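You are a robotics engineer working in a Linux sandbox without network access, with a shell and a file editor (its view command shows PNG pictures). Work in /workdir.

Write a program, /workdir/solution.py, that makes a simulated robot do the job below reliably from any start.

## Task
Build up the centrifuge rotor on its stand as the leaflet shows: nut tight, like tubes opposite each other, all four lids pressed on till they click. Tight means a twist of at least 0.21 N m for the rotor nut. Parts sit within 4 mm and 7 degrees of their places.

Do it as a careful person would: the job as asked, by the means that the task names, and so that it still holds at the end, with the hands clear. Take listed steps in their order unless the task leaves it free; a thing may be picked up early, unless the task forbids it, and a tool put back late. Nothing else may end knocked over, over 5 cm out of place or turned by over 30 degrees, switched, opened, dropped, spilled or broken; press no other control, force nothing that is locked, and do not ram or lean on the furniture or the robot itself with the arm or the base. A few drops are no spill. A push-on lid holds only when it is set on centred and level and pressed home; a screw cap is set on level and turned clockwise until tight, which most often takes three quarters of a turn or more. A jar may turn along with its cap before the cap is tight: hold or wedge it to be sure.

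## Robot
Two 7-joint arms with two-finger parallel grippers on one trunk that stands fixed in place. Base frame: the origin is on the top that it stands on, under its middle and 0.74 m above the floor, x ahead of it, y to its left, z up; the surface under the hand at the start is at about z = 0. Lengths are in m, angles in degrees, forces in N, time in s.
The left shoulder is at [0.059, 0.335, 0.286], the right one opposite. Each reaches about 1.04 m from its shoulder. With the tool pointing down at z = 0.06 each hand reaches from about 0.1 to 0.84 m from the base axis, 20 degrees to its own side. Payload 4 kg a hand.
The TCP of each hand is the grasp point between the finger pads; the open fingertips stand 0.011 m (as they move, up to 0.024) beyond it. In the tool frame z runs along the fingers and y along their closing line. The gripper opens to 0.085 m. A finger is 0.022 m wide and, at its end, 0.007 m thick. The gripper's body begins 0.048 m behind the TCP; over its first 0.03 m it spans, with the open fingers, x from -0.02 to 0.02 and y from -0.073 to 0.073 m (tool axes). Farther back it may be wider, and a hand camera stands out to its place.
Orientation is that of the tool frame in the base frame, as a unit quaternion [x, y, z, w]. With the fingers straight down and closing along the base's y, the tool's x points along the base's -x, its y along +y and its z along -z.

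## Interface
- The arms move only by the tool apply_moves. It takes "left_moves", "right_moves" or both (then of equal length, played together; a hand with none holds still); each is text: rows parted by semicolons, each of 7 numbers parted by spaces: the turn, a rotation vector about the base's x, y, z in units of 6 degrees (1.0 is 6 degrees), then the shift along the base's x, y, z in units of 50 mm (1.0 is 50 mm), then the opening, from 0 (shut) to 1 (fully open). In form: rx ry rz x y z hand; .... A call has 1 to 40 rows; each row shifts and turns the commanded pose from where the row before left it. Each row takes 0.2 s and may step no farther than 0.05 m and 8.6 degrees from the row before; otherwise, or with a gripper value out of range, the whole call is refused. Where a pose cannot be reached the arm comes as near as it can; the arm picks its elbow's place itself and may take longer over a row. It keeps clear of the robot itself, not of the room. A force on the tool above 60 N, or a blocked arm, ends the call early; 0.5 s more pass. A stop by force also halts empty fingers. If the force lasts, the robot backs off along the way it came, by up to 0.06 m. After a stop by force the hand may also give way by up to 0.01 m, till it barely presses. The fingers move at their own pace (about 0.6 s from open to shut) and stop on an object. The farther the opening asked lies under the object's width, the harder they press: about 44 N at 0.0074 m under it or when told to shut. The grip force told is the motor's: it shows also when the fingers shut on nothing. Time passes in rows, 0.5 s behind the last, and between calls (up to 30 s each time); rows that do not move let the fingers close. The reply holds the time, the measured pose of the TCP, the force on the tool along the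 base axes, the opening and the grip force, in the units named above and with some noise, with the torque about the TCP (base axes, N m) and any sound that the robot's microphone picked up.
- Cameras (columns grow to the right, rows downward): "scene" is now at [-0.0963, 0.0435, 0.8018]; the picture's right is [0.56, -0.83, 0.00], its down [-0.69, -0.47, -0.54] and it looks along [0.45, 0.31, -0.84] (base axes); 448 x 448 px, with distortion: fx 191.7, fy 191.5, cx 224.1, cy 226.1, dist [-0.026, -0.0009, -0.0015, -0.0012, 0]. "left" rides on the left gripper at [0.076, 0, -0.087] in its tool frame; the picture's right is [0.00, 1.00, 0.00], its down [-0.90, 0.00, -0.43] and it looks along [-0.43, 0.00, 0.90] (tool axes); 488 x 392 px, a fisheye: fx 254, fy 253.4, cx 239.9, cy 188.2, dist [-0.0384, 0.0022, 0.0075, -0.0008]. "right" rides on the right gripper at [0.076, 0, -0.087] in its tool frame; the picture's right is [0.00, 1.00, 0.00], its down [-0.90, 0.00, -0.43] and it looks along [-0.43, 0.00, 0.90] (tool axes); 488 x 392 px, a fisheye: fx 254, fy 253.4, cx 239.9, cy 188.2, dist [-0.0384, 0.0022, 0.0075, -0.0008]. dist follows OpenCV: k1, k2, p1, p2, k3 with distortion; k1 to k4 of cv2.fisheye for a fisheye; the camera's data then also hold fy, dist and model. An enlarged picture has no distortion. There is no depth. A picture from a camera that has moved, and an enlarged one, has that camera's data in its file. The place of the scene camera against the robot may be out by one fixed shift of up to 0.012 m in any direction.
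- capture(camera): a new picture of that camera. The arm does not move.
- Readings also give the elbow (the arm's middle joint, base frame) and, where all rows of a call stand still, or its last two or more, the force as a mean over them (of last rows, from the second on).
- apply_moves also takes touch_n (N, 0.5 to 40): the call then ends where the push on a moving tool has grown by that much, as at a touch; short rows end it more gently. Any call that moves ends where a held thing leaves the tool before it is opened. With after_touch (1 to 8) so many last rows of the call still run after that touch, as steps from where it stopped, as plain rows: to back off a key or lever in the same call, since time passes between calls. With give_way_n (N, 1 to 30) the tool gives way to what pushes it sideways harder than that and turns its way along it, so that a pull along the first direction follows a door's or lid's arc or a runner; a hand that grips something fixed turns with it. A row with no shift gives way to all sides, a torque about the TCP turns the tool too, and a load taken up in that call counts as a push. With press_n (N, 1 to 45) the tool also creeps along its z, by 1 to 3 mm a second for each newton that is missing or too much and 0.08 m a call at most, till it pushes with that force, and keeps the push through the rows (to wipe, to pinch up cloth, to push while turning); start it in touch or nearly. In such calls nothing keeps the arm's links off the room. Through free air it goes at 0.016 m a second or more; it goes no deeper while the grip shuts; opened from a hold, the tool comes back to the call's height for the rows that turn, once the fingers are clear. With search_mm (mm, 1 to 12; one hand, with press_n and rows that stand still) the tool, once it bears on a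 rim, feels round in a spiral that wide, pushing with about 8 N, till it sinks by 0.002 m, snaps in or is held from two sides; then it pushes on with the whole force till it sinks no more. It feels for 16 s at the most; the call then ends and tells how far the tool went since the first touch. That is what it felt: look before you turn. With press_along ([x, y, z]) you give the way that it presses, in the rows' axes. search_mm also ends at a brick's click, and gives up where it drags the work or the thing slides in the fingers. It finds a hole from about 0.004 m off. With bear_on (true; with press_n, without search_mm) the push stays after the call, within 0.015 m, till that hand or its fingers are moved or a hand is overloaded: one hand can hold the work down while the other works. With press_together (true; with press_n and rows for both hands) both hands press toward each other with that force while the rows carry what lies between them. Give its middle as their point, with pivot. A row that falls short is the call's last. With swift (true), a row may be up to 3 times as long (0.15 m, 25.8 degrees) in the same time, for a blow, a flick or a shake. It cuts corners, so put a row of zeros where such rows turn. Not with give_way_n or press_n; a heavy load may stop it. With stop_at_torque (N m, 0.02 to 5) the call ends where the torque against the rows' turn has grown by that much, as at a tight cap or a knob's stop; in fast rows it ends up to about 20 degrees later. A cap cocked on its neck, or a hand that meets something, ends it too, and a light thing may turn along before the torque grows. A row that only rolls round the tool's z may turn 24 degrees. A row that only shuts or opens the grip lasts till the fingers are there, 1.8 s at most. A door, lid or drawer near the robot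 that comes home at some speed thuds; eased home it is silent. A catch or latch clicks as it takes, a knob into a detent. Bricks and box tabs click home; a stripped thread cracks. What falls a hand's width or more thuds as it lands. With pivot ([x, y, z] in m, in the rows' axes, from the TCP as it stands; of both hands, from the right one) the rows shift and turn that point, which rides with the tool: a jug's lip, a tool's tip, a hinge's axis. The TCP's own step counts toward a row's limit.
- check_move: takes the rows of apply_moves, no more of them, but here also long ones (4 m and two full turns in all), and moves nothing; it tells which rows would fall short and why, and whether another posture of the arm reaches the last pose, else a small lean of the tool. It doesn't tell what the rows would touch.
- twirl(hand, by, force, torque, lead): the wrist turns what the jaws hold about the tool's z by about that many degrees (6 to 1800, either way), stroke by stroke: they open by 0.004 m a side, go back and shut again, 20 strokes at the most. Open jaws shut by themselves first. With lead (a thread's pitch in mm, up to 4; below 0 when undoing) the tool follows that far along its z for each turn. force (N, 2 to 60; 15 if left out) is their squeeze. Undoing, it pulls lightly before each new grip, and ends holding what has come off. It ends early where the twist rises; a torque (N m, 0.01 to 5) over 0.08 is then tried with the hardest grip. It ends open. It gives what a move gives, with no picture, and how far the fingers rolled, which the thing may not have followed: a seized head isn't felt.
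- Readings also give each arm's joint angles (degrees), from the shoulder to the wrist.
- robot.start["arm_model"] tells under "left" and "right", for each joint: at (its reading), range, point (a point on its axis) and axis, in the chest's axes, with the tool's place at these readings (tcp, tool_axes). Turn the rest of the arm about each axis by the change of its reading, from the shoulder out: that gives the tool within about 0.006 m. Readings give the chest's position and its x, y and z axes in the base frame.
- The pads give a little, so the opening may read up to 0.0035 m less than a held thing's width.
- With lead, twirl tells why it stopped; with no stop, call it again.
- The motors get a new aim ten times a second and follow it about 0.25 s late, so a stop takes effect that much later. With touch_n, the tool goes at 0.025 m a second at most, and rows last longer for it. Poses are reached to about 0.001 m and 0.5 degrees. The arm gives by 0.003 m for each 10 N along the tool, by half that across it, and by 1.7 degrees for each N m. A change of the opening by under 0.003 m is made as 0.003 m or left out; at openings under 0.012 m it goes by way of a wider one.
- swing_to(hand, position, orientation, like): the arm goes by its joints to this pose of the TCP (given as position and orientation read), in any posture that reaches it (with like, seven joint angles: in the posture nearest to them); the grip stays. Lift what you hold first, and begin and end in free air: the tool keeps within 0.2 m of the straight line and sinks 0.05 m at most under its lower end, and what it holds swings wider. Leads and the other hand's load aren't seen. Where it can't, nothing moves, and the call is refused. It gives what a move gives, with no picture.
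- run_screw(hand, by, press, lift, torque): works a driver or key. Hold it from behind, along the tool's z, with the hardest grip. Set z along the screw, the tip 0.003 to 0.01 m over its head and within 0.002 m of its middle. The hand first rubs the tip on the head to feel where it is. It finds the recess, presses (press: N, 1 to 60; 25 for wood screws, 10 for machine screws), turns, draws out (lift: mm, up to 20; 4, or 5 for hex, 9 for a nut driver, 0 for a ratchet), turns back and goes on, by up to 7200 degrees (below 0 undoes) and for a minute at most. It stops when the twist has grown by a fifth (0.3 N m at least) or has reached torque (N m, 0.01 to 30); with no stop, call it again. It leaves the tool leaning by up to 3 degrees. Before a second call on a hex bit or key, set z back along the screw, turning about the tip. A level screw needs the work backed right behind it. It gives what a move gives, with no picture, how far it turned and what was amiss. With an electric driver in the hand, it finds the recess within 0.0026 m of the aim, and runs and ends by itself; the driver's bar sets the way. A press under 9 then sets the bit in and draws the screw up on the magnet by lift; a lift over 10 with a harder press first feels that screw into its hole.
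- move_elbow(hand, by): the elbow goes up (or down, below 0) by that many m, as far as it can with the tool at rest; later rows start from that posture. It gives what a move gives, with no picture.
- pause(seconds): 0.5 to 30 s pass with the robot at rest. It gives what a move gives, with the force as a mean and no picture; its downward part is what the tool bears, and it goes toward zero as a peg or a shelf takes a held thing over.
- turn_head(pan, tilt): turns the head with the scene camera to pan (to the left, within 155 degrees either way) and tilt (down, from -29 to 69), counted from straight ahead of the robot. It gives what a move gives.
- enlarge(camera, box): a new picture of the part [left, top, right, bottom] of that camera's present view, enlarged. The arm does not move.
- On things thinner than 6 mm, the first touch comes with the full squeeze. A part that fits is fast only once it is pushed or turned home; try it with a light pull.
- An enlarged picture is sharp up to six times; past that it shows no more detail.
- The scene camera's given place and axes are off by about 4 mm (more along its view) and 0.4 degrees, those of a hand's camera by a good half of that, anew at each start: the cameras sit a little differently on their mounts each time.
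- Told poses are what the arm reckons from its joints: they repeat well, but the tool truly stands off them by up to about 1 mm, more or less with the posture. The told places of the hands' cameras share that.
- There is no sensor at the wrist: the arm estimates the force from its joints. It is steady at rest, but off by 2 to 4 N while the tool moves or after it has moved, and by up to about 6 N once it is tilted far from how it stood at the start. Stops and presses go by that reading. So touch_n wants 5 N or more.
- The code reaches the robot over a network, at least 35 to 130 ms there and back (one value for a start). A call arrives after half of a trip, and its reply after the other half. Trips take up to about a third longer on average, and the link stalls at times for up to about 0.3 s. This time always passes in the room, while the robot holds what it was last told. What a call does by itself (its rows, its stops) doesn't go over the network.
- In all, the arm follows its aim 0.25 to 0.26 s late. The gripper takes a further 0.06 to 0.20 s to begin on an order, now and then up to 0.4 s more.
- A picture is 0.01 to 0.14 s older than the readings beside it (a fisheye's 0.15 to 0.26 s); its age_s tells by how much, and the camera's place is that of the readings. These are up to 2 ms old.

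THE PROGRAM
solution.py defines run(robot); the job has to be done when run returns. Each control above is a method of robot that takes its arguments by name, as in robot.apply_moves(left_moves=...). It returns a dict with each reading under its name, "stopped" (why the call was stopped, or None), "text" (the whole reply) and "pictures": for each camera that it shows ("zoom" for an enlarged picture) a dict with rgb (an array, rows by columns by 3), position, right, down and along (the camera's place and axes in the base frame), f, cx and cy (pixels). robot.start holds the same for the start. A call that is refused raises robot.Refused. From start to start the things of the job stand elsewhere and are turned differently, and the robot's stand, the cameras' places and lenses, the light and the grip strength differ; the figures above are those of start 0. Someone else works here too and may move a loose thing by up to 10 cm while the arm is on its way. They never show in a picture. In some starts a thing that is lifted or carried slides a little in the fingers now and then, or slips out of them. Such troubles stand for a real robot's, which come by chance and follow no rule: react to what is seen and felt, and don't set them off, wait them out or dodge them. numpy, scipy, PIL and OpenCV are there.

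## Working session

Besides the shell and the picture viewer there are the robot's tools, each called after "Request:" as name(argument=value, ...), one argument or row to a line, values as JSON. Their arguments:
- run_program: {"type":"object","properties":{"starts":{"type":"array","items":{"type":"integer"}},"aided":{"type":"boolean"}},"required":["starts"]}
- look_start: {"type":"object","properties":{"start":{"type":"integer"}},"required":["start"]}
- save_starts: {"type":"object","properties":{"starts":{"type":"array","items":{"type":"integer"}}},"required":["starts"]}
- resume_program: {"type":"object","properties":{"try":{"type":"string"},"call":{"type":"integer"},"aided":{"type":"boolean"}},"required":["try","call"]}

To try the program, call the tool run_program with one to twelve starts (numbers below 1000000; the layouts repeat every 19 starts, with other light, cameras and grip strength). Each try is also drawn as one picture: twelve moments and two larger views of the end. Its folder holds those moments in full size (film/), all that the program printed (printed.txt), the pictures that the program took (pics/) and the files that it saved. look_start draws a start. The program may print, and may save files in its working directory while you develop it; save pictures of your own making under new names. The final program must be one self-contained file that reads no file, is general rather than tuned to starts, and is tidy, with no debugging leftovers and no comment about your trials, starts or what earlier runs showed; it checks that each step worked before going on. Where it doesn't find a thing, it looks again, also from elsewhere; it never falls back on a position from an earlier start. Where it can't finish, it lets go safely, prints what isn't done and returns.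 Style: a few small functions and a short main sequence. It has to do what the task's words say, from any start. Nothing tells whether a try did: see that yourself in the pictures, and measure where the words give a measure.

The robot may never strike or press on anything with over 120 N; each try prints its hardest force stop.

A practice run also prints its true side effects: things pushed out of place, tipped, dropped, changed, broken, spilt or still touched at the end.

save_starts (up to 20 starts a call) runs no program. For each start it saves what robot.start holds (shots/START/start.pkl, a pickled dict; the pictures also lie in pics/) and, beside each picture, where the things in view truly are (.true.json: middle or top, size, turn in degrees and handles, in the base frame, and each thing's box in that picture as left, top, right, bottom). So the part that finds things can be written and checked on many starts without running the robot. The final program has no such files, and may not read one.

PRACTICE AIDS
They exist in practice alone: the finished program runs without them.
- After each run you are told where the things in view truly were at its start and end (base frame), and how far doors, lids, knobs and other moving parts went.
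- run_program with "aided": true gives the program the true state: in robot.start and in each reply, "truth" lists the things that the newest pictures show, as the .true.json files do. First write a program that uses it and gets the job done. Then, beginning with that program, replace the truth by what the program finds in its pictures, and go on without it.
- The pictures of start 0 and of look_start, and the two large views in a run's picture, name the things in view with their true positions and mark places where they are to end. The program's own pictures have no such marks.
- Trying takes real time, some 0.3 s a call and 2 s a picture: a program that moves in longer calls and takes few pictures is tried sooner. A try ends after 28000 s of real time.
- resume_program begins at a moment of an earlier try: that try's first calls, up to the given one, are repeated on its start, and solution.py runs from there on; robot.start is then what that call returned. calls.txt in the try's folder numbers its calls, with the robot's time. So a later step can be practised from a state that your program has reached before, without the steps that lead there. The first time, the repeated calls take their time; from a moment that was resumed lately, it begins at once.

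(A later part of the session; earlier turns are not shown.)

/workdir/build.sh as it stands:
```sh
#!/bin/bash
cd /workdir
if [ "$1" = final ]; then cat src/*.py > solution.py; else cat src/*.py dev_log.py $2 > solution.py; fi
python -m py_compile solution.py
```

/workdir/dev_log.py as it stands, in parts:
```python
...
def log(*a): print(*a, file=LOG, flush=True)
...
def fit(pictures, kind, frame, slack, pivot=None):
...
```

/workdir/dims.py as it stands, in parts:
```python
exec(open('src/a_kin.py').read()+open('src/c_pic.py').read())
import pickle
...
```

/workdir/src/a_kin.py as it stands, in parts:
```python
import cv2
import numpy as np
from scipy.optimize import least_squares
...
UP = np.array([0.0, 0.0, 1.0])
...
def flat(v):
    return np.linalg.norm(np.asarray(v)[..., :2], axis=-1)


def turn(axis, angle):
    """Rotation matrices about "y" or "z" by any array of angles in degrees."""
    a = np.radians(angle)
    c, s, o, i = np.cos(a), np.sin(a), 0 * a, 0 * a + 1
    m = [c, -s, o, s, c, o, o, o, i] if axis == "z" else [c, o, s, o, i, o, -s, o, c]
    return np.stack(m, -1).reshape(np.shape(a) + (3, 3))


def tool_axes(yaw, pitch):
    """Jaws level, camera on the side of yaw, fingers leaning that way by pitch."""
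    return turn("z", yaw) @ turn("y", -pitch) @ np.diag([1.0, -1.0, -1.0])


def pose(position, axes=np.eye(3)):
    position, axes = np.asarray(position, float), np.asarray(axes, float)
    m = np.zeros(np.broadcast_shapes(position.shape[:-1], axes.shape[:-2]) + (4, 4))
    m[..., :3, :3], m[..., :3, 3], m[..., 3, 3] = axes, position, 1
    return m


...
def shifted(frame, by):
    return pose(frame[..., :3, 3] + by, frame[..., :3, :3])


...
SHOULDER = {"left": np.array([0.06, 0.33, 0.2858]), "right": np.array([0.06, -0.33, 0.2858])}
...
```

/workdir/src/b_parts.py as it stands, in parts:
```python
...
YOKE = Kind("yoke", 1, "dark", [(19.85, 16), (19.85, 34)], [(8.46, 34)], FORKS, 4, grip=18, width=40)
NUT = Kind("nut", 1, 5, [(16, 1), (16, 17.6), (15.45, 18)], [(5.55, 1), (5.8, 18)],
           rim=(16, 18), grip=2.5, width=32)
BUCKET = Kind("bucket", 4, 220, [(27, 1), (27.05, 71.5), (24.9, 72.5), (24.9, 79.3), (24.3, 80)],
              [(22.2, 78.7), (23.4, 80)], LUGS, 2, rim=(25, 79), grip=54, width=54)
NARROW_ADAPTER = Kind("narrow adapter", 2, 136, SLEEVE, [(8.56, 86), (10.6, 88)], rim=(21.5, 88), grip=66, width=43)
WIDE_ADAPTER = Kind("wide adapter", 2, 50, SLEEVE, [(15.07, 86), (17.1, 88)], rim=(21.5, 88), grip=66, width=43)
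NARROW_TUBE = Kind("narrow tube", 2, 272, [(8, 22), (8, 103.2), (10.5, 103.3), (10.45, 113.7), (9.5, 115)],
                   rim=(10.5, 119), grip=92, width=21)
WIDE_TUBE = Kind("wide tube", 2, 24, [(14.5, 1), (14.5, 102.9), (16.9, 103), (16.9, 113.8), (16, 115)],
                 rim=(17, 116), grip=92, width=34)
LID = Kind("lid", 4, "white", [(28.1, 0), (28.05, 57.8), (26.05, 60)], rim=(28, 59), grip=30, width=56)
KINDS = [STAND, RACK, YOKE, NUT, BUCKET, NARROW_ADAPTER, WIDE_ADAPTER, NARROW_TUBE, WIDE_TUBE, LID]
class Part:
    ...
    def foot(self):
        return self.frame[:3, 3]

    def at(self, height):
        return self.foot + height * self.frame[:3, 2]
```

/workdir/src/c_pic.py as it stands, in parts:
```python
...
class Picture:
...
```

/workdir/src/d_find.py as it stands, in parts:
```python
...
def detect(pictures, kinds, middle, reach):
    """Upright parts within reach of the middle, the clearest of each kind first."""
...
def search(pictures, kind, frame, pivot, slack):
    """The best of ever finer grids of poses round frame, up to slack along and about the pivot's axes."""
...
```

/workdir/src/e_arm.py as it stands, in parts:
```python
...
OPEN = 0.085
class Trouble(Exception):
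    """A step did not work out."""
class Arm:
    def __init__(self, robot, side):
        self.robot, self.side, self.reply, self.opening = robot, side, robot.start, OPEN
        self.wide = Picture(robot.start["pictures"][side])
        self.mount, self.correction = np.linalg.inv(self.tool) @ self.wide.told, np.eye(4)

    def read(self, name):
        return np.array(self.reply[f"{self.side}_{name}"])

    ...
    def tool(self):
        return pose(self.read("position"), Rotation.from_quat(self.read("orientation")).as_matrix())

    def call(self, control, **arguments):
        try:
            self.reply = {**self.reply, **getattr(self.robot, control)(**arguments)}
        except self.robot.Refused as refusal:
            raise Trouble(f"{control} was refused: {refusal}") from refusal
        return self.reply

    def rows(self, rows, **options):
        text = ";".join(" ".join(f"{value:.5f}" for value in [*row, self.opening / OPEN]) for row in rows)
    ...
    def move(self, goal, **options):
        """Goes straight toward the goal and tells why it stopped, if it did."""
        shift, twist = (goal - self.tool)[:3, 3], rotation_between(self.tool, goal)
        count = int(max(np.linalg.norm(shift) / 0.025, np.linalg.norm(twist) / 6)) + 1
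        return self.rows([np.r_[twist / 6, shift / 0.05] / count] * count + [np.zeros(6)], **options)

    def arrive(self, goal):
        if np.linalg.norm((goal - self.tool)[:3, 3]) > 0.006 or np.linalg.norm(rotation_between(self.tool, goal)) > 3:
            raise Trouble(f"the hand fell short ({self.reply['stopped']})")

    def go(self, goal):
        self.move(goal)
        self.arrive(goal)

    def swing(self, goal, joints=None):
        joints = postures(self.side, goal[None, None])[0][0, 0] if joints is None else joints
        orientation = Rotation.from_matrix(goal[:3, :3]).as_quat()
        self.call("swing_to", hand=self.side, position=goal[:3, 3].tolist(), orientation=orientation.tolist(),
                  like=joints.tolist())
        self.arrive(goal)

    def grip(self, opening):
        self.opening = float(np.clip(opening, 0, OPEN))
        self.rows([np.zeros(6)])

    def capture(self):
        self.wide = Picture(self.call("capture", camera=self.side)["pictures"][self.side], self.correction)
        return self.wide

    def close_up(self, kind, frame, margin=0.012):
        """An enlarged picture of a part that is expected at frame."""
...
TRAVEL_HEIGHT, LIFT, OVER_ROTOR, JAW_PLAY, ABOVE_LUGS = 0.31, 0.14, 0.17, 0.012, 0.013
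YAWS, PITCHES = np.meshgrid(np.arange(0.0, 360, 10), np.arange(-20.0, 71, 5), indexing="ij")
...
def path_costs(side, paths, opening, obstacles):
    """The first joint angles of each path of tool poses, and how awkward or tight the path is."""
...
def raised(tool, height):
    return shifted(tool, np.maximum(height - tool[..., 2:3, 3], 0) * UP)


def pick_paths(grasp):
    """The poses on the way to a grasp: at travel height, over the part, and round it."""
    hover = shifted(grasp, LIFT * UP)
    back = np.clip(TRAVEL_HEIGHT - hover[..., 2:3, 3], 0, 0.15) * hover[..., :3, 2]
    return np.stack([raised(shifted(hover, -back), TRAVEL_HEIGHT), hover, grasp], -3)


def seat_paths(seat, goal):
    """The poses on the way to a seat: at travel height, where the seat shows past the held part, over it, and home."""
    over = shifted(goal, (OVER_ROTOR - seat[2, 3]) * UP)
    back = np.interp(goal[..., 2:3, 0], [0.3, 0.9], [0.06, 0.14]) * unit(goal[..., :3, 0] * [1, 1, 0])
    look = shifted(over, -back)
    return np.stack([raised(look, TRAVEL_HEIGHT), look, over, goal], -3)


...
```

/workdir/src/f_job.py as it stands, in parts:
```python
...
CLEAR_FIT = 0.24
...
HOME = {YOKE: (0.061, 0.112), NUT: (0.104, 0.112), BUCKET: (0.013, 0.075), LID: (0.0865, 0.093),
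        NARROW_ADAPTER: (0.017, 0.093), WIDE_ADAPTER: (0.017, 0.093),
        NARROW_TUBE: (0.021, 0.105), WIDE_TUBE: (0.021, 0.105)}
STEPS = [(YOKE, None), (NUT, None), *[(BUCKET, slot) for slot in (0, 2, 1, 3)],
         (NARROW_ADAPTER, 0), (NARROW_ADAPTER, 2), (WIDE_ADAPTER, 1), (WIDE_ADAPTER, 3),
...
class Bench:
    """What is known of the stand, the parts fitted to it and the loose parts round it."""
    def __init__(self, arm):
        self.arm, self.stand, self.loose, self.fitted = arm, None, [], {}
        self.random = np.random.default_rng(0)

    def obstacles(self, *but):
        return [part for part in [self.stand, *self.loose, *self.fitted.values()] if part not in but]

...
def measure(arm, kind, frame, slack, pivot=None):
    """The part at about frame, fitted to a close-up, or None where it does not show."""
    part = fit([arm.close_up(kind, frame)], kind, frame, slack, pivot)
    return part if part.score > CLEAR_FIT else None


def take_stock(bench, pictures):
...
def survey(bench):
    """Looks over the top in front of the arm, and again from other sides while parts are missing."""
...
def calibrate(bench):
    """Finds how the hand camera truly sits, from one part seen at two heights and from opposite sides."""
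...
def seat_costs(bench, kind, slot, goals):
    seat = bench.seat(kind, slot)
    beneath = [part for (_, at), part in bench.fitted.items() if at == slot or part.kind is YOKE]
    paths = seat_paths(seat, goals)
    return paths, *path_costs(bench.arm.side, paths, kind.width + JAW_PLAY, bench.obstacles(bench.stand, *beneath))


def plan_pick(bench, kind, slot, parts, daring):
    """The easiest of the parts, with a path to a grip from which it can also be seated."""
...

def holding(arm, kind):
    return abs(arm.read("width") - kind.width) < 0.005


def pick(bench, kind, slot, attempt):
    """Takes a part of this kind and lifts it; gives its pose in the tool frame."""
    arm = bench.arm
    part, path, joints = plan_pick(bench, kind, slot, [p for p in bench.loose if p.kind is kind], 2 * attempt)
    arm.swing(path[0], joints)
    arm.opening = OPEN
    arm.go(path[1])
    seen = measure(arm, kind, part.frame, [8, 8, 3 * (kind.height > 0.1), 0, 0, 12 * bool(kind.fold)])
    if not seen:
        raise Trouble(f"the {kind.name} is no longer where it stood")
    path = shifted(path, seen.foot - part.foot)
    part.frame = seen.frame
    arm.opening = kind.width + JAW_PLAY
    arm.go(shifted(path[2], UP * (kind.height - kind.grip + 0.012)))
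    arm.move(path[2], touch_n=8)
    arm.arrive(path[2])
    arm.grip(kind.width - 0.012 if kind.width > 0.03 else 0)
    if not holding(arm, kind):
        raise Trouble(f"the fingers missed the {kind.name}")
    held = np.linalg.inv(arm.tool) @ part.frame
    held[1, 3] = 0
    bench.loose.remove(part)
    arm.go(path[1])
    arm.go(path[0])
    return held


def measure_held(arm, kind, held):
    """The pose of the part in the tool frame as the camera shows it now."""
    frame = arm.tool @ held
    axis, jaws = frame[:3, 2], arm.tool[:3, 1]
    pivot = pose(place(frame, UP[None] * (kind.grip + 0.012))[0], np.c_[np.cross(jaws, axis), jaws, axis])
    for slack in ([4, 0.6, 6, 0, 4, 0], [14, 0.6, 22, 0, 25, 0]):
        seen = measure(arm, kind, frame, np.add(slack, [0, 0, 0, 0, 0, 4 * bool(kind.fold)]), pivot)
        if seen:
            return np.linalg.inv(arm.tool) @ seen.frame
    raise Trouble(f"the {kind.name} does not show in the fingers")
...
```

```bash
cd /workdir; grep -v -E '^[0-9]+ (apply|swing)' runs/011_start0/log.txt | cut -c1-175 | grep -v STOCK; tail -24 runs/011_start0/log.txt | cut -c1-200
```

```text
   30 fit bucket score 0.59 foot [477.6 494.6 -2.3] d=[-2.6 1.5 -2.3][0.0 0.0 0.0] truth-fit [-1.6 1.4 2.3] tilt 0
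   33 fit bucket score 0.53 foot [477.4 495.3 -3.1] d=[-2.0 2.1 -3.1][0.0 0.0 0.0] truth-fit [-1.4 0.7 3.1] tilt 0
   36 fit bucket score 0.58 foot [477.3 494.6 -3.5] d=[-2.7 1.8 -3.5][0.0 0.0 0.0] truth-fit [-1.3 1.4 3.5] tilt 0
   39 fit bucket score 0.59 foot [474.0 499.2 -7.7] d=[0.5 6.5 -7.7][0.0 0.0 0.0] truth-fit [2.0 -3.2 7.7] tilt 0
   42 fit bucket score 0.54 foot [474.5 497.3 -3.2] d=[-1.1 5.4 -3.2][0.0 0.0 0.0] truth-fit [1.5 -1.3 3.2] tilt 0
   45 fit bucket score 0.57 foot [474.8 498.3 -3.5] d=[-0.1 5.5 -3.5][0.0 0.0 0.0] truth-fit [1.2 -2.3 3.5] tilt 0
CAL True [1.9 1.4 -2.3] [-0.35 -0.24  0.05]
PLAN yoke None at [837.5 266.5 0.0] yaw -6 pitch 20
   48 fit yoke score 0.56 foot [837.2 263.4 0.0] d=[-0.6 -3.1 0.0][0.0 0.0 1.1] truth-fit [0.8 -0.4 0.0] tilt 0
   56 fit yoke held score 0.42 foot [532.3 344.6 168.1] d=[-0.3 -0.1 -1.2][-0.0 -0.1 2.7] truth-fit [-0.4 0.4 0.9] tilt 1
   57 fit stand score 0.31 foot [587.3 310.0 0.0] d=[-0.2 -1.5 0.0][0.0 0.0 0.0] truth-fit [-0.3 1.0 0.0] tilt 0
   65 fit yoke score 0.59 foot [587.1 310.3 60.9] d=[-0.3 0.2 -0.1][0.0 0.0 -0.1] truth-fit [-0.1 -0.3 0.1] tilt 0
PLAN nut None at [337.5 564.0 0.0] yaw -70 pitch 5
   69 fit nut score 0.47 foot [337.7 562.2 0.0] d=[0.2 -1.8 0.0][0.0 0.0 0.0] truth-fit [-0.7 -0.2 0.0] tilt 0
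   77 fit nut held score 0.48 foot [566.6 367.3 170.9] d=[-0.5 0.0 0.5][-0.0 0.2 0.0] truth-fit [-0.5 0.7 -0.9] tilt 0
   78 fit yoke score 0.57 foot [587.1 309.8 61.0] d=[0.2 -0.5 0.0][0.0 0.0 -0.0] truth-fit [-0.1 0.2 0.0] tilt 0
   88 fit nut score 0.58 foot [587.2 310.8 104.0] d=[0.1 0.9 0.0][0.0 0.0 0.0] truth-fit [-0.2 0.2 0.0] tilt 0
91 twirl {'by': 720} t=250.5/232 p=[587.1 311.1 126.1] F=[0.3 1.1 1.3] w=47.5  ['fingers rolled: 720.0', 'strokes: 6']
92 twirl {'by': 720} t=311.7/290 p=[587.3 311.0 123.4] F=[1.3 -0.4 0.3] w=47.5  ['fingers rolled: 720.0', 'strokes: 6']
93 twirl {'by': 720} t=373.4/355 p=[587.6 310.8 120.7] F=[-0.4 -0.9 0.3] w=48.1  ['fingers rolled: 720.0', 'strokes: 6']
94 twirl {'by': 720} t=385.8/370 p=[587.2 311.0 120.6] F=[0.8 0.0 1.6] w=48.1  ['fingers rolled: 12.0', 'strokes: 2', 'stopped: the twist at the wrist rose to the torque asked
   98 fit nut score 0.57 foot [586.8 310.5 95.9] d=[-0.3 0.7 0.9][0.0 0.0 0.0] truth-fit [0.2 0.5 -0.9] tilt 0
PLAN bucket 0 at [477.5 496.5 0.0] yaw -90 pitch 15
   102 fit bucket score 0.59 foot [476.1 496.7 0.0] d=[-0.3 1.4 0.0][0.0 0.0 -3.1] truth-fit [-0.1 -0.7 0.0] tilt 0
   110 fit bucket held score 0.51 foot [664.3 224.0 170.4] d=[-0.0 0.5 0.2][-0.0 0.1 0.3] truth-fit [-0.2 0.1 -0.4] tilt 0
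   111 fit yoke score 0.45 foot [586.6 310.4 61.0] d=[-0.7 0.4 0.0][0.0 0.0 -0.1] truth-fit [0.4 -0.4 0.0] tilt 0
   119 fit bucket score 0.69 foot [659.5 283.8 13.4] d=[-0.2 -0.4 0.4][0.0 0.0 0.8] truth-fit [0.5 0.2 -0.4] tilt 0
PLAN bucket 2 at [415.0 379.0 0.0] yaw -94 pitch 15
   123 fit bucket score 0.59 foot [416.3 378.7 0.0] d=[-0.6 -1.2 0.0][0.0 0.0 1.3] truth-fit [-0.3 -0.7 -0.0] tilt 0
   131 fit bucket held score 0.55 foot [475.0 292.0 169.9] d=[-0.8 0.5 0.2][-0.0 -0.2 0.0] truth-fit [-0.0 0.7 0.1] tilt 0
   132 fit yoke score 0.46 foot [587.1 310.0 61.0] d=[0.6 -0.2 0.0][0.0 0.0 0.1] truth-fit [-0.1 -0.0 0.0] tilt 0
   140 fit bucket score 0.70 foot [513.8 337.1 13.1] d=[-0.1 -0.1 0.1][0.0 0.0 0.2] truth-fit [0.2 -0.1 -0.1] tilt 0
PLAN bucket 1 at [272.5 174.0 0.0] yaw 100 pitch 20
   144 fit bucket score 0.69 foot [272.0 175.2 0.0] d=[1.3 -0.1 0.0][0.0 0.0 0.9] truth-fit [0.0 -0.2 0.0] tilt 0
   152 fit bucket held score 0.56 foot [564.7 425.9 170.2] d=[-0.8 0.4 0.5][-0.0 -0.1 -0.2] truth-fit [-0.5 0.1 -0.2] tilt 0
   153 fit yoke score 0.45 foot [587.4 309.8 61.0] d=[0.4 -0.1 0.0][0.0 0.0 -0.0] truth-fit [-0.4 0.2 0.0] tilt 0
   161 fit bucket score 0.63 foot [613.5 382.8 12.3] d=[-0.7 -0.5 -0.7][0.0 0.0 -0.5] truth-fit [0.5 0.2 0.7] tilt 0
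PLAN bucket 3 at [225.0 519.0 0.0] yaw -152 pitch 15
   165 fit bucket score 0.57 foot [227.1 517.3 0.0] d=[1.9 -2.0 0.0][0.0 0.0 -0.6] truth-fit [-1.1 -0.3 0.0] tilt 0
   173 fit bucket held score 0.54 foot [501.4 236.6 169.8] d=[-1.0 -0.1 0.5][0.0 0.0 -0.9] truth-fit [-0.3 0.5 0.2] tilt 0
   174 fit yoke score 0.43 foot [587.4 310.2 61.0] d=[-0.1 0.3 0.0][0.0 0.0 -0.1] truth-fit [-0.4 -0.2 0.0] tilt 0
   182 fit bucket score 0.68 foot [560.4 237.2 13.4] d=[0.1 -0.2 0.4][0.0 0.0 0.9] truth-fit [-0.4 -0.2 -0.4] tilt 0
PLAN narrow adapter 0 at [715.0 569.0 0.0] yaw 20 pitch 10
   186 fit narrow adapter score 0.69 foot [713.6 567.9 0.0] d=[-1.4 -1.1 0.0][0.0 0.0 0.0] truth-fit [-0.6 0.1 0.0] tilt 0
   194 fit narrow adapter held score 0.49 foot [601.1 283.6 170.1] d=[-0.3 -0.2 0.1][-0.0 -0.2 0.0] truth-fit [-0.3 0.4 -0.1] tilt 0
   195 fit bucket score 0.63 foot [660.5 283.7 13.0] d=[-0.2 0.9 0.0][0.0 0.0 -0.0] truth-fit [-0.5 0.3 0.0] tilt 0
   203 fit narrow adapter score 0.60 foot [660.7 283.7 17.4] d=[0.2 0.1 0.4][0.0 0.0 0.0] truth-fit [-0.7 0.3 -0.4] tilt 0
PLAN narrow adapter 2 at [990.0 449.0 0.0] yaw 20 pitch 50
   207 fit narrow adapter score 0.54 foot [989.5 446.8 0.0] d=[-0.5 -2.2 0.0][0.0 0.0 0.0] truth-fit [0.5 1.2 0.0] tilt 0
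   215 fit narrow adapter held score 0.68 foot [453.3 232.4 170.4] d=[-0.5 0.6 -0.1][-0.0 -0.3 0.0] truth-fit [-0.2 0.4 -0.4] tilt 0
   216 fit bucket score 0.52 foot [513.5 336.5 13.0] d=[0.6 -0.1 0.0][0.0 0.0 -0.0] truth-fit [0.5 0.5 0.0] tilt 0
   224 fit narrow adapter score 0.55 foot [512.8 337.2 17.1] d=[-0.1 1.0 0.1][0.0 0.0 -0.0] truth-fit [0.2 0.8 -0.1] tilt 0
PLAN wide adapter 1 at [562.5 469.0 0.0] yaw 50 pitch 0
   228 fit wide adapter score 0.64 foot [562.1 469.2 0.0] d=[-0.4 0.2 0.0][0.0 0.0 0.0] truth-fit [-0.1 -0.2 0.0] tilt 0
   236 fit wide adapter held score 0.53 foot [562.3 354.0 170.0] d=[0.2 -0.2 0.0][-0.0 -0.3 0.0] truth-fit [-0.5 0.0 -0.0] tilt 0
   237 fit bucket score 0.66 foot [613.9 382.8 13.0] d=[0.4 0.2 0.0][0.0 0.0 -0.0] truth-fit [0.1 0.2 0.0] tilt 0
   245 fit wide adapter score 0.61 foot [612.7 382.9 16.9] d=[-1.1 -0.4 -0.1][0.0 0.0 0.0] truth-fit [0.3 0.1 0.1] tilt 0
PLAN wide adapter 3 at [747.5 439.0 0.0] yaw 10 pitch 10
   249 fit wide adapter score 0.68 foot [748.2 438.9 0.0] d=[0.7 -0.1 0.0][0.0 0.0 0.0] truth-fit [-0.2 0.1 0.0] tilt 0
   257 fit wide adapter held score 0.56 foot [501.3 227.5 169.6] d=[-0.2 0.4 0.4][-0.0 -0.1 -0.0] truth-fit [-0.4 0.3 -0.6] tilt 0
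   258 fit bucket score 0.66 foot [560.4 237.0 13.0] d=[-0.1 0.2 0.0][0.0 0.0 -0.0] truth-fit [-0.4 -0.0 0.0] tilt 0
   266 fit wide adapter score 0.62 foot [559.9 237.2 17.1] d=[-0.5 0.2 0.1][0.0 0.0 0.0] truth-fit [0.1 -0.2 -0.1] tilt 0
PLAN narrow tube 0 at [430.0 274.0 0.0] yaw -60 pitch 0
   270 fit narrow tube score 0.48 foot [429.1 272.9 5.7] d=[-0.9 -1.1 5.7][0.0 0.0 0.0] truth-fit [-0.1 0.1 -0.2] tilt 0
   278 fit narrow tube held score 0.44 foot [605.4 302.4 170.4] d=[-0.7 0.2 0.2][-0.0 0.6 -0.0] truth-fit [-0.8 0.3 -0.9] tilt 0
   279 fit narrow adapter score 0.61 foot [660.7 283.8 17.0] d=[0.0 0.1 0.0][0.0 0.0 0.0] truth-fit [-0.7 0.2 0.0] tilt 0
   287 fit narrow tube score 0.45 foot [659.4 285.6 20.3] d=[0.1 2.2 -0.7][0.0 0.0 -0.0] truth-fit [0.6 0.4 1.2] tilt 0
PLAN narrow tube 2 at [365.0 274.0 0.0] yaw -10 pitch 0
   291 fit narrow tube score 0.44 foot [365.3 272.6 5.4] d=[0.3 -1.4 5.4][0.0 0.0 0.0] truth-fit [-0.3 0.4 0.1] tilt 0
   299 fit narrow tube held score 0.35 foot [454.2 337.4 169.8] d=[-0.0 -0.1 0.0][-0.0 0.1 0.0] truth-fit [-0.1 0.8 -0.3] tilt 1
   300 fit narrow adapter score 0.65 foot [513.1 337.5 17.0] d=[0.4 0.0 0.0][0.0 0.0 0.0] truth-fit [-0.1 0.5 0.0] tilt 0
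   308 fit narrow tube score 0.52 foot [513.4 338.7 20.8] d=[0.4 1.2 -0.2][0.0 0.0 0.0] truth-fit [-0.4 0.3 0.7] tilt 0
PLAN wide tube 1 at [430.0 216.5 0.0] yaw -20 pitch 0
   312 fit wide tube score 0.46 foot [429.6 216.7 4.7] d=[-0.4 0.2 4.7][0.0 0.0 0.0] truth-fit [-0.6 0.3 0.8] tilt 0
   320 fit wide tube held score 0.46 foot [554.8 372.0 170.0] d=[0.4 0.5 0.4][0.0 0.1 -0.0] truth-fit [0.3 -0.0 0.5] tilt 0
   321 fit wide adapter score 0.60 foot [613.4 382.4 17.0] d=[0.8 -0.2 0.0][0.0 0.0 0.0] truth-fit [-0.4 0.6 0.0] tilt 0
   329 fit wide tube score 0.56 foot [613.8 382.7 20.5] d=[0.5 0.1 -0.5][0.0 0.0 -0.0] truth-fit [0.2 0.3 1.0] tilt 0
PLAN wide tube 3 at [265.0 324.0 0.0] yaw 130 pitch 10
   333 fit wide tube score 0.52 foot [266.7 323.1 -0.4] d=[1.7 -0.9 -0.4][0.0 0.0 0.0] truth-fit [-0.7 0.9 0.9] tilt 0
   341 fit wide tube held score 0.50 foot [540.7 181.9 171.0] d=[-1.0 0.6 0.7][-0.0 0.0 0.0] truth-fit [-0.7 0.3 -0.5] tilt 0
   342 fit wide adapter score 0.64 foot [560.8 237.3 17.0] d=[0.9 0.1 0.0][0.0 0.0 0.0] truth-fit [-0.8 -0.3 0.0] tilt 0
   350 fit wide tube score 0.62 foot [561.3 237.2 21.0] d=[0.2 0.4 -0.0][0.0 0.0 0.0] truth-fit [-0.3 -0.2 0.5] tilt 0
PLAN lid 0 at [582.5 549.0 0.0] yaw 20 pitch 0
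   354 fit lid score 0.51 foot [581.6 548.3 0.0] d=[-0.9 -0.7 0.0][0.0 0.0 0.0] truth-fit [-0.6 -0.3 0.0] tilt 0
   362 fit lid held score 0.51 foot [601.4 293.1 170.0] d=[0.1 0.4 0.2][0.0 -0.2 -0.0] truth-fit [-0.5 0.8 -0.0] tilt 0
   363 fit bucket score 0.48 foot [660.2 284.3 13.0] d=[-0.5 -0.4 0.0][0.0 0.0 0.0] truth-fit [-0.2 -0.3 0.0] tilt 0
358 apply  t=875.8/842 p=[581.7 548.2 190.9] F=[-0.5 -1.1 -0.8] w=55.6  
359 apply  t=877.6/845 p=[581.6 548.3 310.1] F=[0.1 0.1 -1.4] w=55.6  
360 swing  t=879.6/847 p=[601.6 293.2 310.1] F=[0.6 0.6 -0.6] w=55.6 q=[4, 33, 0, 61, 0, 86, 6] 
361 apply  t=881.2/849 p=[602.2 293.3 222.0] F=[-0.3 -0.3 -1.5] w=55.6  
   362 fit lid held score 0.51 foot [601.4 293.1 170.0] d=[0.1 0.4 0.2][0.0 -0.2 -0.0] truth-fit [-0.5 0.8 -0.0] tilt 0
   363 fit bucket score 0.48 foot [660.2 284.3 13.0] d=[-0.5 -0.4 0.0][0.0 0.0 0.0] truth-fit [-0.2 -0.3 0.0] tilt 0
364 apply  t=882.9/852 p=[660.9 284.8 221.8] F=[-1.0 -0.2 -1.8] w=55.6  
365 apply {'touch_n': 10} t=885.9/856 p=[660.7 284.2 165.2] F=[-0.1 -1.1 -0.1] w=55.6  
366 apply {'touch_n': 10} t=887.4/858 p=[661.0 284.3 148.5] F=[-0.2 -1.0 0.9] w=55.6  
367 apply {'touch_n': 10} t=888.8/861 p=[661.4 284.0 137.9] F=[-1.1 0.2 0.3] w=55.6  ['heard: snap', "stopped in row 2 (left hand): the force on the tool changed by as much as was asked; the commanded
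368 apply  t=889.8/864 p=[661.5 283.9 137.8] F=[-2.3 0.0 3.6] w=55.6  
369 apply  t=890.7/867 p=[661.6 283.8 137.7] F=[-3.9 0.1 8.0] w=55.6  
370 apply  t=891.7/869 p=[662.0 283.9 137.6] F=[-4.9 0.3 12.2] w=55.6  
371 apply  t=892.7/872 p=[662.8 283.5 137.4] F=[-4.8 -0.1 15.8] w=55.6  
372 apply  t=893.7/875 p=[663.4 283.5 137.3] F=[-4.9 0.0 19.4] w=55.6  
373 apply  t=894.6/878 p=[664.6 283.2 137.1] F=[-5.4 -1.1 23.0] w=55.6  
374 apply  t=895.6/881 p=[664.8 283.2 137.0] F=[-6.0 -0.8 27.0] w=55.3  
375 apply  t=896.6/883 p=[664.9 283.1 136.3] F=[-6.8 -0.7 29.3] w=55.3  
376 apply  t=897.5/886 p=[664.9 283.1 136.2] F=[-7.8 0.1 34.5] w=55.3  
377 apply  t=898.5/889 p=[665.1 283.2 136.1] F=[-9.9 0.3 38.8] w=55.3  
378 apply  t=899.5/892 p=[666.0 283.3 125.5] F=[-3.8 -0.3 28.2] w=55.3  
379 apply  t=900.5/895 p=[666.1 283.4 125.5] F=[-5.3 -0.2 32.3] w=55.3  
380 apply  t=901.5/898 p=[666.2 283.4 125.4] F=[-7.1 0.0 36.7] w=55.3  
381 apply  t=902.6/902 p=[662.8 283.4 137.9] F=[2.3 -1.9 -1.3] w=55.3  
```

```bash
cd /workdir; grep -m1 "stopped in row" runs/011_start0/log.txt | cut -c100-; python - <<'E'
s=open('src/e_arm.py').read()
s=s.replace('''self.robot, self.side, self.reply, self.opening = robot, side, robot.start, OPEN
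''','''self.robot, self.side, self.reply = robot, side, robot.start
        self.opening, self.clicks = OPEN, 0
''')
s=s.replace('''from refusal
        return self.reply
''','''from refusal
        self.clicks += bool(re.search("heard:.*(snap|click)", self.reply["text"]))
        return self.reply
''')
open('src/e_arm.py','w').write(s)
s=open('src/a_kin.py').read()
s=s.replace("import cv2\n","import re\n\nimport cv2\n")
open('src/a_kin.py','w').write(s)
s=open('src/f_job.py').read()
s=s.replace('''        self.arm, self.stand, self.loose, self.fitted = arm, None, [], {}
''','''        self.arm, self.stand, self.loose, self.fitted = arm, None, [], {}
        self.taken, self.held = None, None
''')
a=s.index("def holding(")
s=s[:a]+'''def holding(arm, kind):
    return arm.opening < kind.width and abs(arm.read("width") - kind.width) < 0.006


def check_surroundings(bench, part):
    for seen in detect([bench.arm.capture()], KINDS[2:], part.foot, 0.13):
        known = any(flat(seen.foot - other.foot) < other.kind.radius + 0.01 for other in bench.obstacles())
        if seen.score > 0.4 and not known:
            raise Trouble(f"a {seen.kind.name} has been moved")


def reach_for(arm, part, path):
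    """From over the part, looks at it and lowers the open fingers round it; gives the path as corrected."""
    kind = part.kind
    seen = measure(arm, kind, part.frame, [8, 8, 4 * (kind in TUBES), 0, 0, 12 * bool(kind.fold)])
    if not seen:
        raise Trouble(f"the {kind.name} is not where it was")
    path, part.frame = shifted(path, seen.foot - part.foot), seen.frame
    arm.opening = kind.width + JAW_PLAY
    arm.go(shifted(path[2], UP * (kind.height - kind.grip + 0.012)))
    arm.move(path[2], touch_n=8)
    arm.arrive(path[2])
    if not measure(arm, kind, part.frame, [3, 3, 3, 0, 0, 0]):
        raise Trouble(f"the {kind.name} is not between the fingers")
    return path


def carry(bench, goal, joints=None):
    """Moves with the held part, by a swing where joints are given."""
    arm, kind = bench.arm, bench.taken.kind
    arm.go(goal) if joints is None else arm.swing(goal, joints)
    if not holding(arm, kind):
        raise Trouble(f"the {kind.name} has slipped out")


def pick(bench, kind, slot, attempt):
    """Takes a loose part of this kind and lifts it."""
    arm = bench.arm
    part, path, joints = plan_pick(bench, kind, slot, [p for p in bench.loose if p.kind is kind], 2 * attempt)
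    arm.swing(path[0], joints)
    arm.go(path[1])
    if attempt < 2:
        check_surroundings(bench, part)
    path = reach_for(arm, part, path)
    arm.grip(kind.width - 0.012 if kind.width > 0.03 else 0)
    bench.taken, bench.held = part, np.linalg.inv(arm.tool) @ part.frame
    bench.held[1, 3] = 0
    bench.loose.remove(part)
    for goal in path[1::-1]:
        carry(bench, goal)


def measure_held(bench):
    """Finds how the part lies in the fingers now."""
    arm, kind = bench.arm, bench.taken.kind
    frame = arm.tool @ bench.held
    axis, jaws = frame[:3, 2], arm.tool[:3, 1]
    pivot = pose(Part(kind, frame).at(kind.grip + 0.012), np.c_[np.cross(jaws, axis), jaws, axis])
    pictures, twist = [arm.close_up(kind, frame, 0.02)], bool(kind.fold)
    slacks = [3, 0.6, 4, 0, 3, 4 * twist], [14, 0.6, 22, 0, 22, 4 * twist]
    seen = max((fit(pictures, kind, frame, slack, pivot) for slack in slacks), key=lambda part: part.score)
    if seen.score < CLEAR_FIT:
        raise Trouble(f"the {kind.name} does not show in the fingers")
    bench.held = np.linalg.inv(arm.tool) @ seen.frame


def measure_seat(bench, kind, slot):
    """Looks at what takes the part and gives the pose of the part's foot in it."""
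    if kind is YOKE:
        base, slack = bench.stand, [8, 8, 0, 0, 0, 0]
    elif kind in (NUT, BUCKET):
        base, slack = bench.fitted[YOKE, None], [6, 6, 0, 0, 0, 10]
    else:
        base, slack = bench.fitted[TUBES.get(kind, BUCKET), slot], [5, 5, 0, 0, 0, 0]
    seen = measure(bench.arm, base.kind, base.frame, slack)
    if not seen:
        raise Trouble(f"the {base.kind.name} is not where it was")
    base.frame, seat = seen.frame, bench.seat(kind, slot)
    return bench.seat(kind, slot) if kind in (YOKE, NUT, BUCKET) else shifted(seat, (base.foot - seat[:3, 3]) * [1, 1, 0])


def insert(bench, kind, slot, attempt):
    """Brings the held part to its seat, lowers it till it bears, and lets go."""
    arm = bench.arm
    turns = pose(np.zeros(3), turn("z", np.arange(0.0, 360, 180 if kind is BUCKET else 10)))
    paths, joints, costs = seat_costs(bench, kind, slot, bench.seat(kind, slot) @ turns @ np.linalg.inv(bench.held))
    costs += (abs(joints - arm.read("joint angles")).max(1) / 180) ** 2 + attempt * bench.random.random(len(costs))
    best = costs.argmin()
    carry(bench, paths[best, 0], joints[best])
    carry(bench, paths[best, 1])
    seat = measure_seat(bench, kind, slot) @ turns[best]
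    measure_held(bench)
    path = seat_paths(seat, seat @ np.linalg.inv(bench.held))
    home, entry = HOME[kind]
    deepest = 0.013 if kind in TUBES.values() else -0.004
    carry(bench, path[2])
    for height in (entry - home + 0.02, entry - home + 0.004, deepest):
        if arm.move(shifted(path[3], height * UP), touch_n=10):
            break
    if (arm.tool @ bench.held)[2, 3] > home + max(deepest, 0) + 0.003:
        raise Trouble(f"the {kind.name} did not go in")
    arm.grip(kind.width + JAW_PLAY)
    bench.taken = None
    withdraw(arm)
    return Part(kind, seat)


def withdraw(arm):
    """Lifts the hand straight out of the parts, then up and back to travel height."""
    path = pick_paths(arm.tool)
    if arm.tool[2, 3] < TRAVEL_HEIGHT - 0.01:
        arm.move(path[1] if path[1, 2, 3] < TRAVEL_HEIGHT else raised(arm.tool, TRAVEL_HEIGHT))
    if arm.tool[2, 3] < TRAVEL_HEIGHT - 0.01:
        arm.move(path[0])


def hover_upright(bench, part, height):
    """Brings the open hand, fingers straight down, over a part on the rotor; gives the path down to that height."""
    arm = bench.arm
    paths = pick_paths(pose(part.at(height), tool_axes(YAWS[:, 0], 0 * YAWS[:, 0])))
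    joints, costs = path_costs(arm.side, paths, part.kind.width + JAW_PLAY, [])
    best = (costs + (abs(joints - arm.read("joint angles")).max(1) / 60) ** 2).argmin()
    arm.swing(paths[best, 0], joints[best])
    arm.opening = OPEN
    arm.go(shifted(raised(paths[best, 2], 0.21), -0.04 * paths[best, 2, :3, 0]))
    return shifted(paths[best], -part.foot)


def inspect(bench, part):
    """The part as it sits at about its seat, and the path over it counted from its foot."""
    path = hover_upright(bench, part, 0.0245)
    seen = measure(bench.arm, part.kind, part.frame, [5, 5, 10, 0, 0, 10 * bool(part.kind.fold)])
    if not seen:
        raise Trouble(f"the {part.kind.name} is not in its seat")
    return seen, path


def tighten(arm, nut, path):
    arm.go(shifted(path[1], nut.foot))
    reach_for(arm, nut, shifted(path, nut.foot))
    for _ in range(6):
        reply = arm.call("twirl", hand=arm.side, by=720, force=20, torque=NUT_TORQUE, lead=NUT_PITCH)
        if "torque asked" in reply["text"]:
            return
    raise Trouble("the nut does not come tight")


def press_home(arm, part, force):
    """Presses on the top of a seated part with shut fingers, harder step by step, till it clicks or up to force."""
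    top, clicks = pose(part.at(part.kind.height + 0.024), arm.tool[:3, :3]), arm.clicks
    arm.grip(0)
    arm.go(shifted(top, 0.015 * UP))
    at_rest = arm.read("wrist_force")[2]
    arm.move(shifted(top, -0.015 * UP), touch_n=6)
    for _ in range(20):
        if arm.clicks > clicks or arm.read("wrist_force")[2] - at_rest > force:
            break
        arm.move(shifted(top, (arm.tool[2, 3] - top[2, 3] - 0.003) * UP))
    arm.move(shifted(arm.tool, 0.06 * UP))


def finish(bench, part, slot, clicks):
    """Checks the part in its seat, and makes it fast where it is a nut or a lid."""
    arm, kind = bench.arm, part.kind
    seen, path = inspect(bench, part)
    if kind is NUT:
        tighten(arm, Part(kind, shifted(seen.frame, (part.foot - seen.foot) * UP)), path)
        part = Part(kind, shifted(part.frame, (NUT_TIGHT - part.foot[2]) * UP))
    elif kind is LID and arm.clicks == clicks:
        press_home(arm, seen, 50)
        if arm.clicks == clicks:
            raise Trouble("the lid did not click")
    elif seen.foot[2] > part.foot[2] + 0.003 and kind is not YOKE:
        press_home(arm, seen, 30)
    else:
        path = None
    if path is not None:
        withdraw(arm)
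        seen = inspect(bench, part)[0]
    if abs(seen.foot[2] - part.foot[2]) > 0.003:
        raise Trouble(f"the {kind.name} is not home")
    bench.fitted[kind, slot] = Part(kind, shifted(seen.frame, (part.foot - seen.foot) * UP))
    withdraw(arm)


def put_back(bench):
    arm, part = bench.arm, bench.taken
    path = pick_paths(part.frame @ np.linalg.inv(bench.held))
    arm.swing(path[0])
    arm.go(path[1])
    arm.move(shifted(path[2], -0.004 * UP), touch_n=8)
    arm.grip(part.kind.width + JAW_PLAY)
    bench.taken = None
    withdraw(arm)


def recover(bench, keep):
    """Gets the hand clear after a trouble; keeps a held part for another try, or else takes stock anew."""
    arm = bench.arm
    if bench.taken and not holding(arm, bench.taken.kind):
        bench.taken = None
    withdraw(arm)
    if bench.taken and not keep:
        put_back(bench)
    if not bench.taken:
        survey(bench)


def fit_part(bench, kind, slot):
    for attempt in range(5):
        try:
            if attempt:
                recover(bench, keep=attempt != 3)
            if not bench.taken:
                pick(bench, kind, slot, attempt)
            clicks = bench.arm.clicks
            finish(bench, insert(bench, kind, slot, attempt), slot, clicks)
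            return True
        except Trouble as trouble:
            print(f"{kind.name}: {trouble}")
    return False


def run(robot):
    left, right = Arm(robot, "left"), Arm(robot, "right")
    arm, idle = (left, right) if robot.start["head pan, tilt"][0] > 0 else (right, left)
    idle.swing(pose(SHOULDER[idle.side] * [1, 1.3, 0] + [0.3, 0, 0.45], tool_axes(0.0, 0.0)))
    withdraw(arm)
    bench = Bench(arm)
    pictures = survey(bench)
    calibrate(bench)
    take_stock(bench, [Picture(picture.data, arm.correction) for picture in pictures])
    for kind, slot in STEPS:
        if not fit_part(bench, kind, slot):
            return print("not done")
'''
s=s.replace('''STEPS = [''','''TUBES = {NARROW_TUBE: NARROW_ADAPTER, WIDE_TUBE: WIDE_ADAPTER}
NUT_TIGHT, NUT_TORQUE, NUT_PITCH = 0.095, 0.35, 1.5
STEPS = [''')
open('src/f_job.py','w').write(s)
s=open('dev_log.py').read()
s+='''
def print(*a):
    import builtins; builtins.print(N[0], *a); log('PRINT', *a)
'''
open('dev_log.py','w').write(s)
E
./build.sh dev
```

```text
ow 4 (left hand): the force on the tool changed by as much as was asked; the commanded pose now lies on the row's line, as far along as the tool got"]
```

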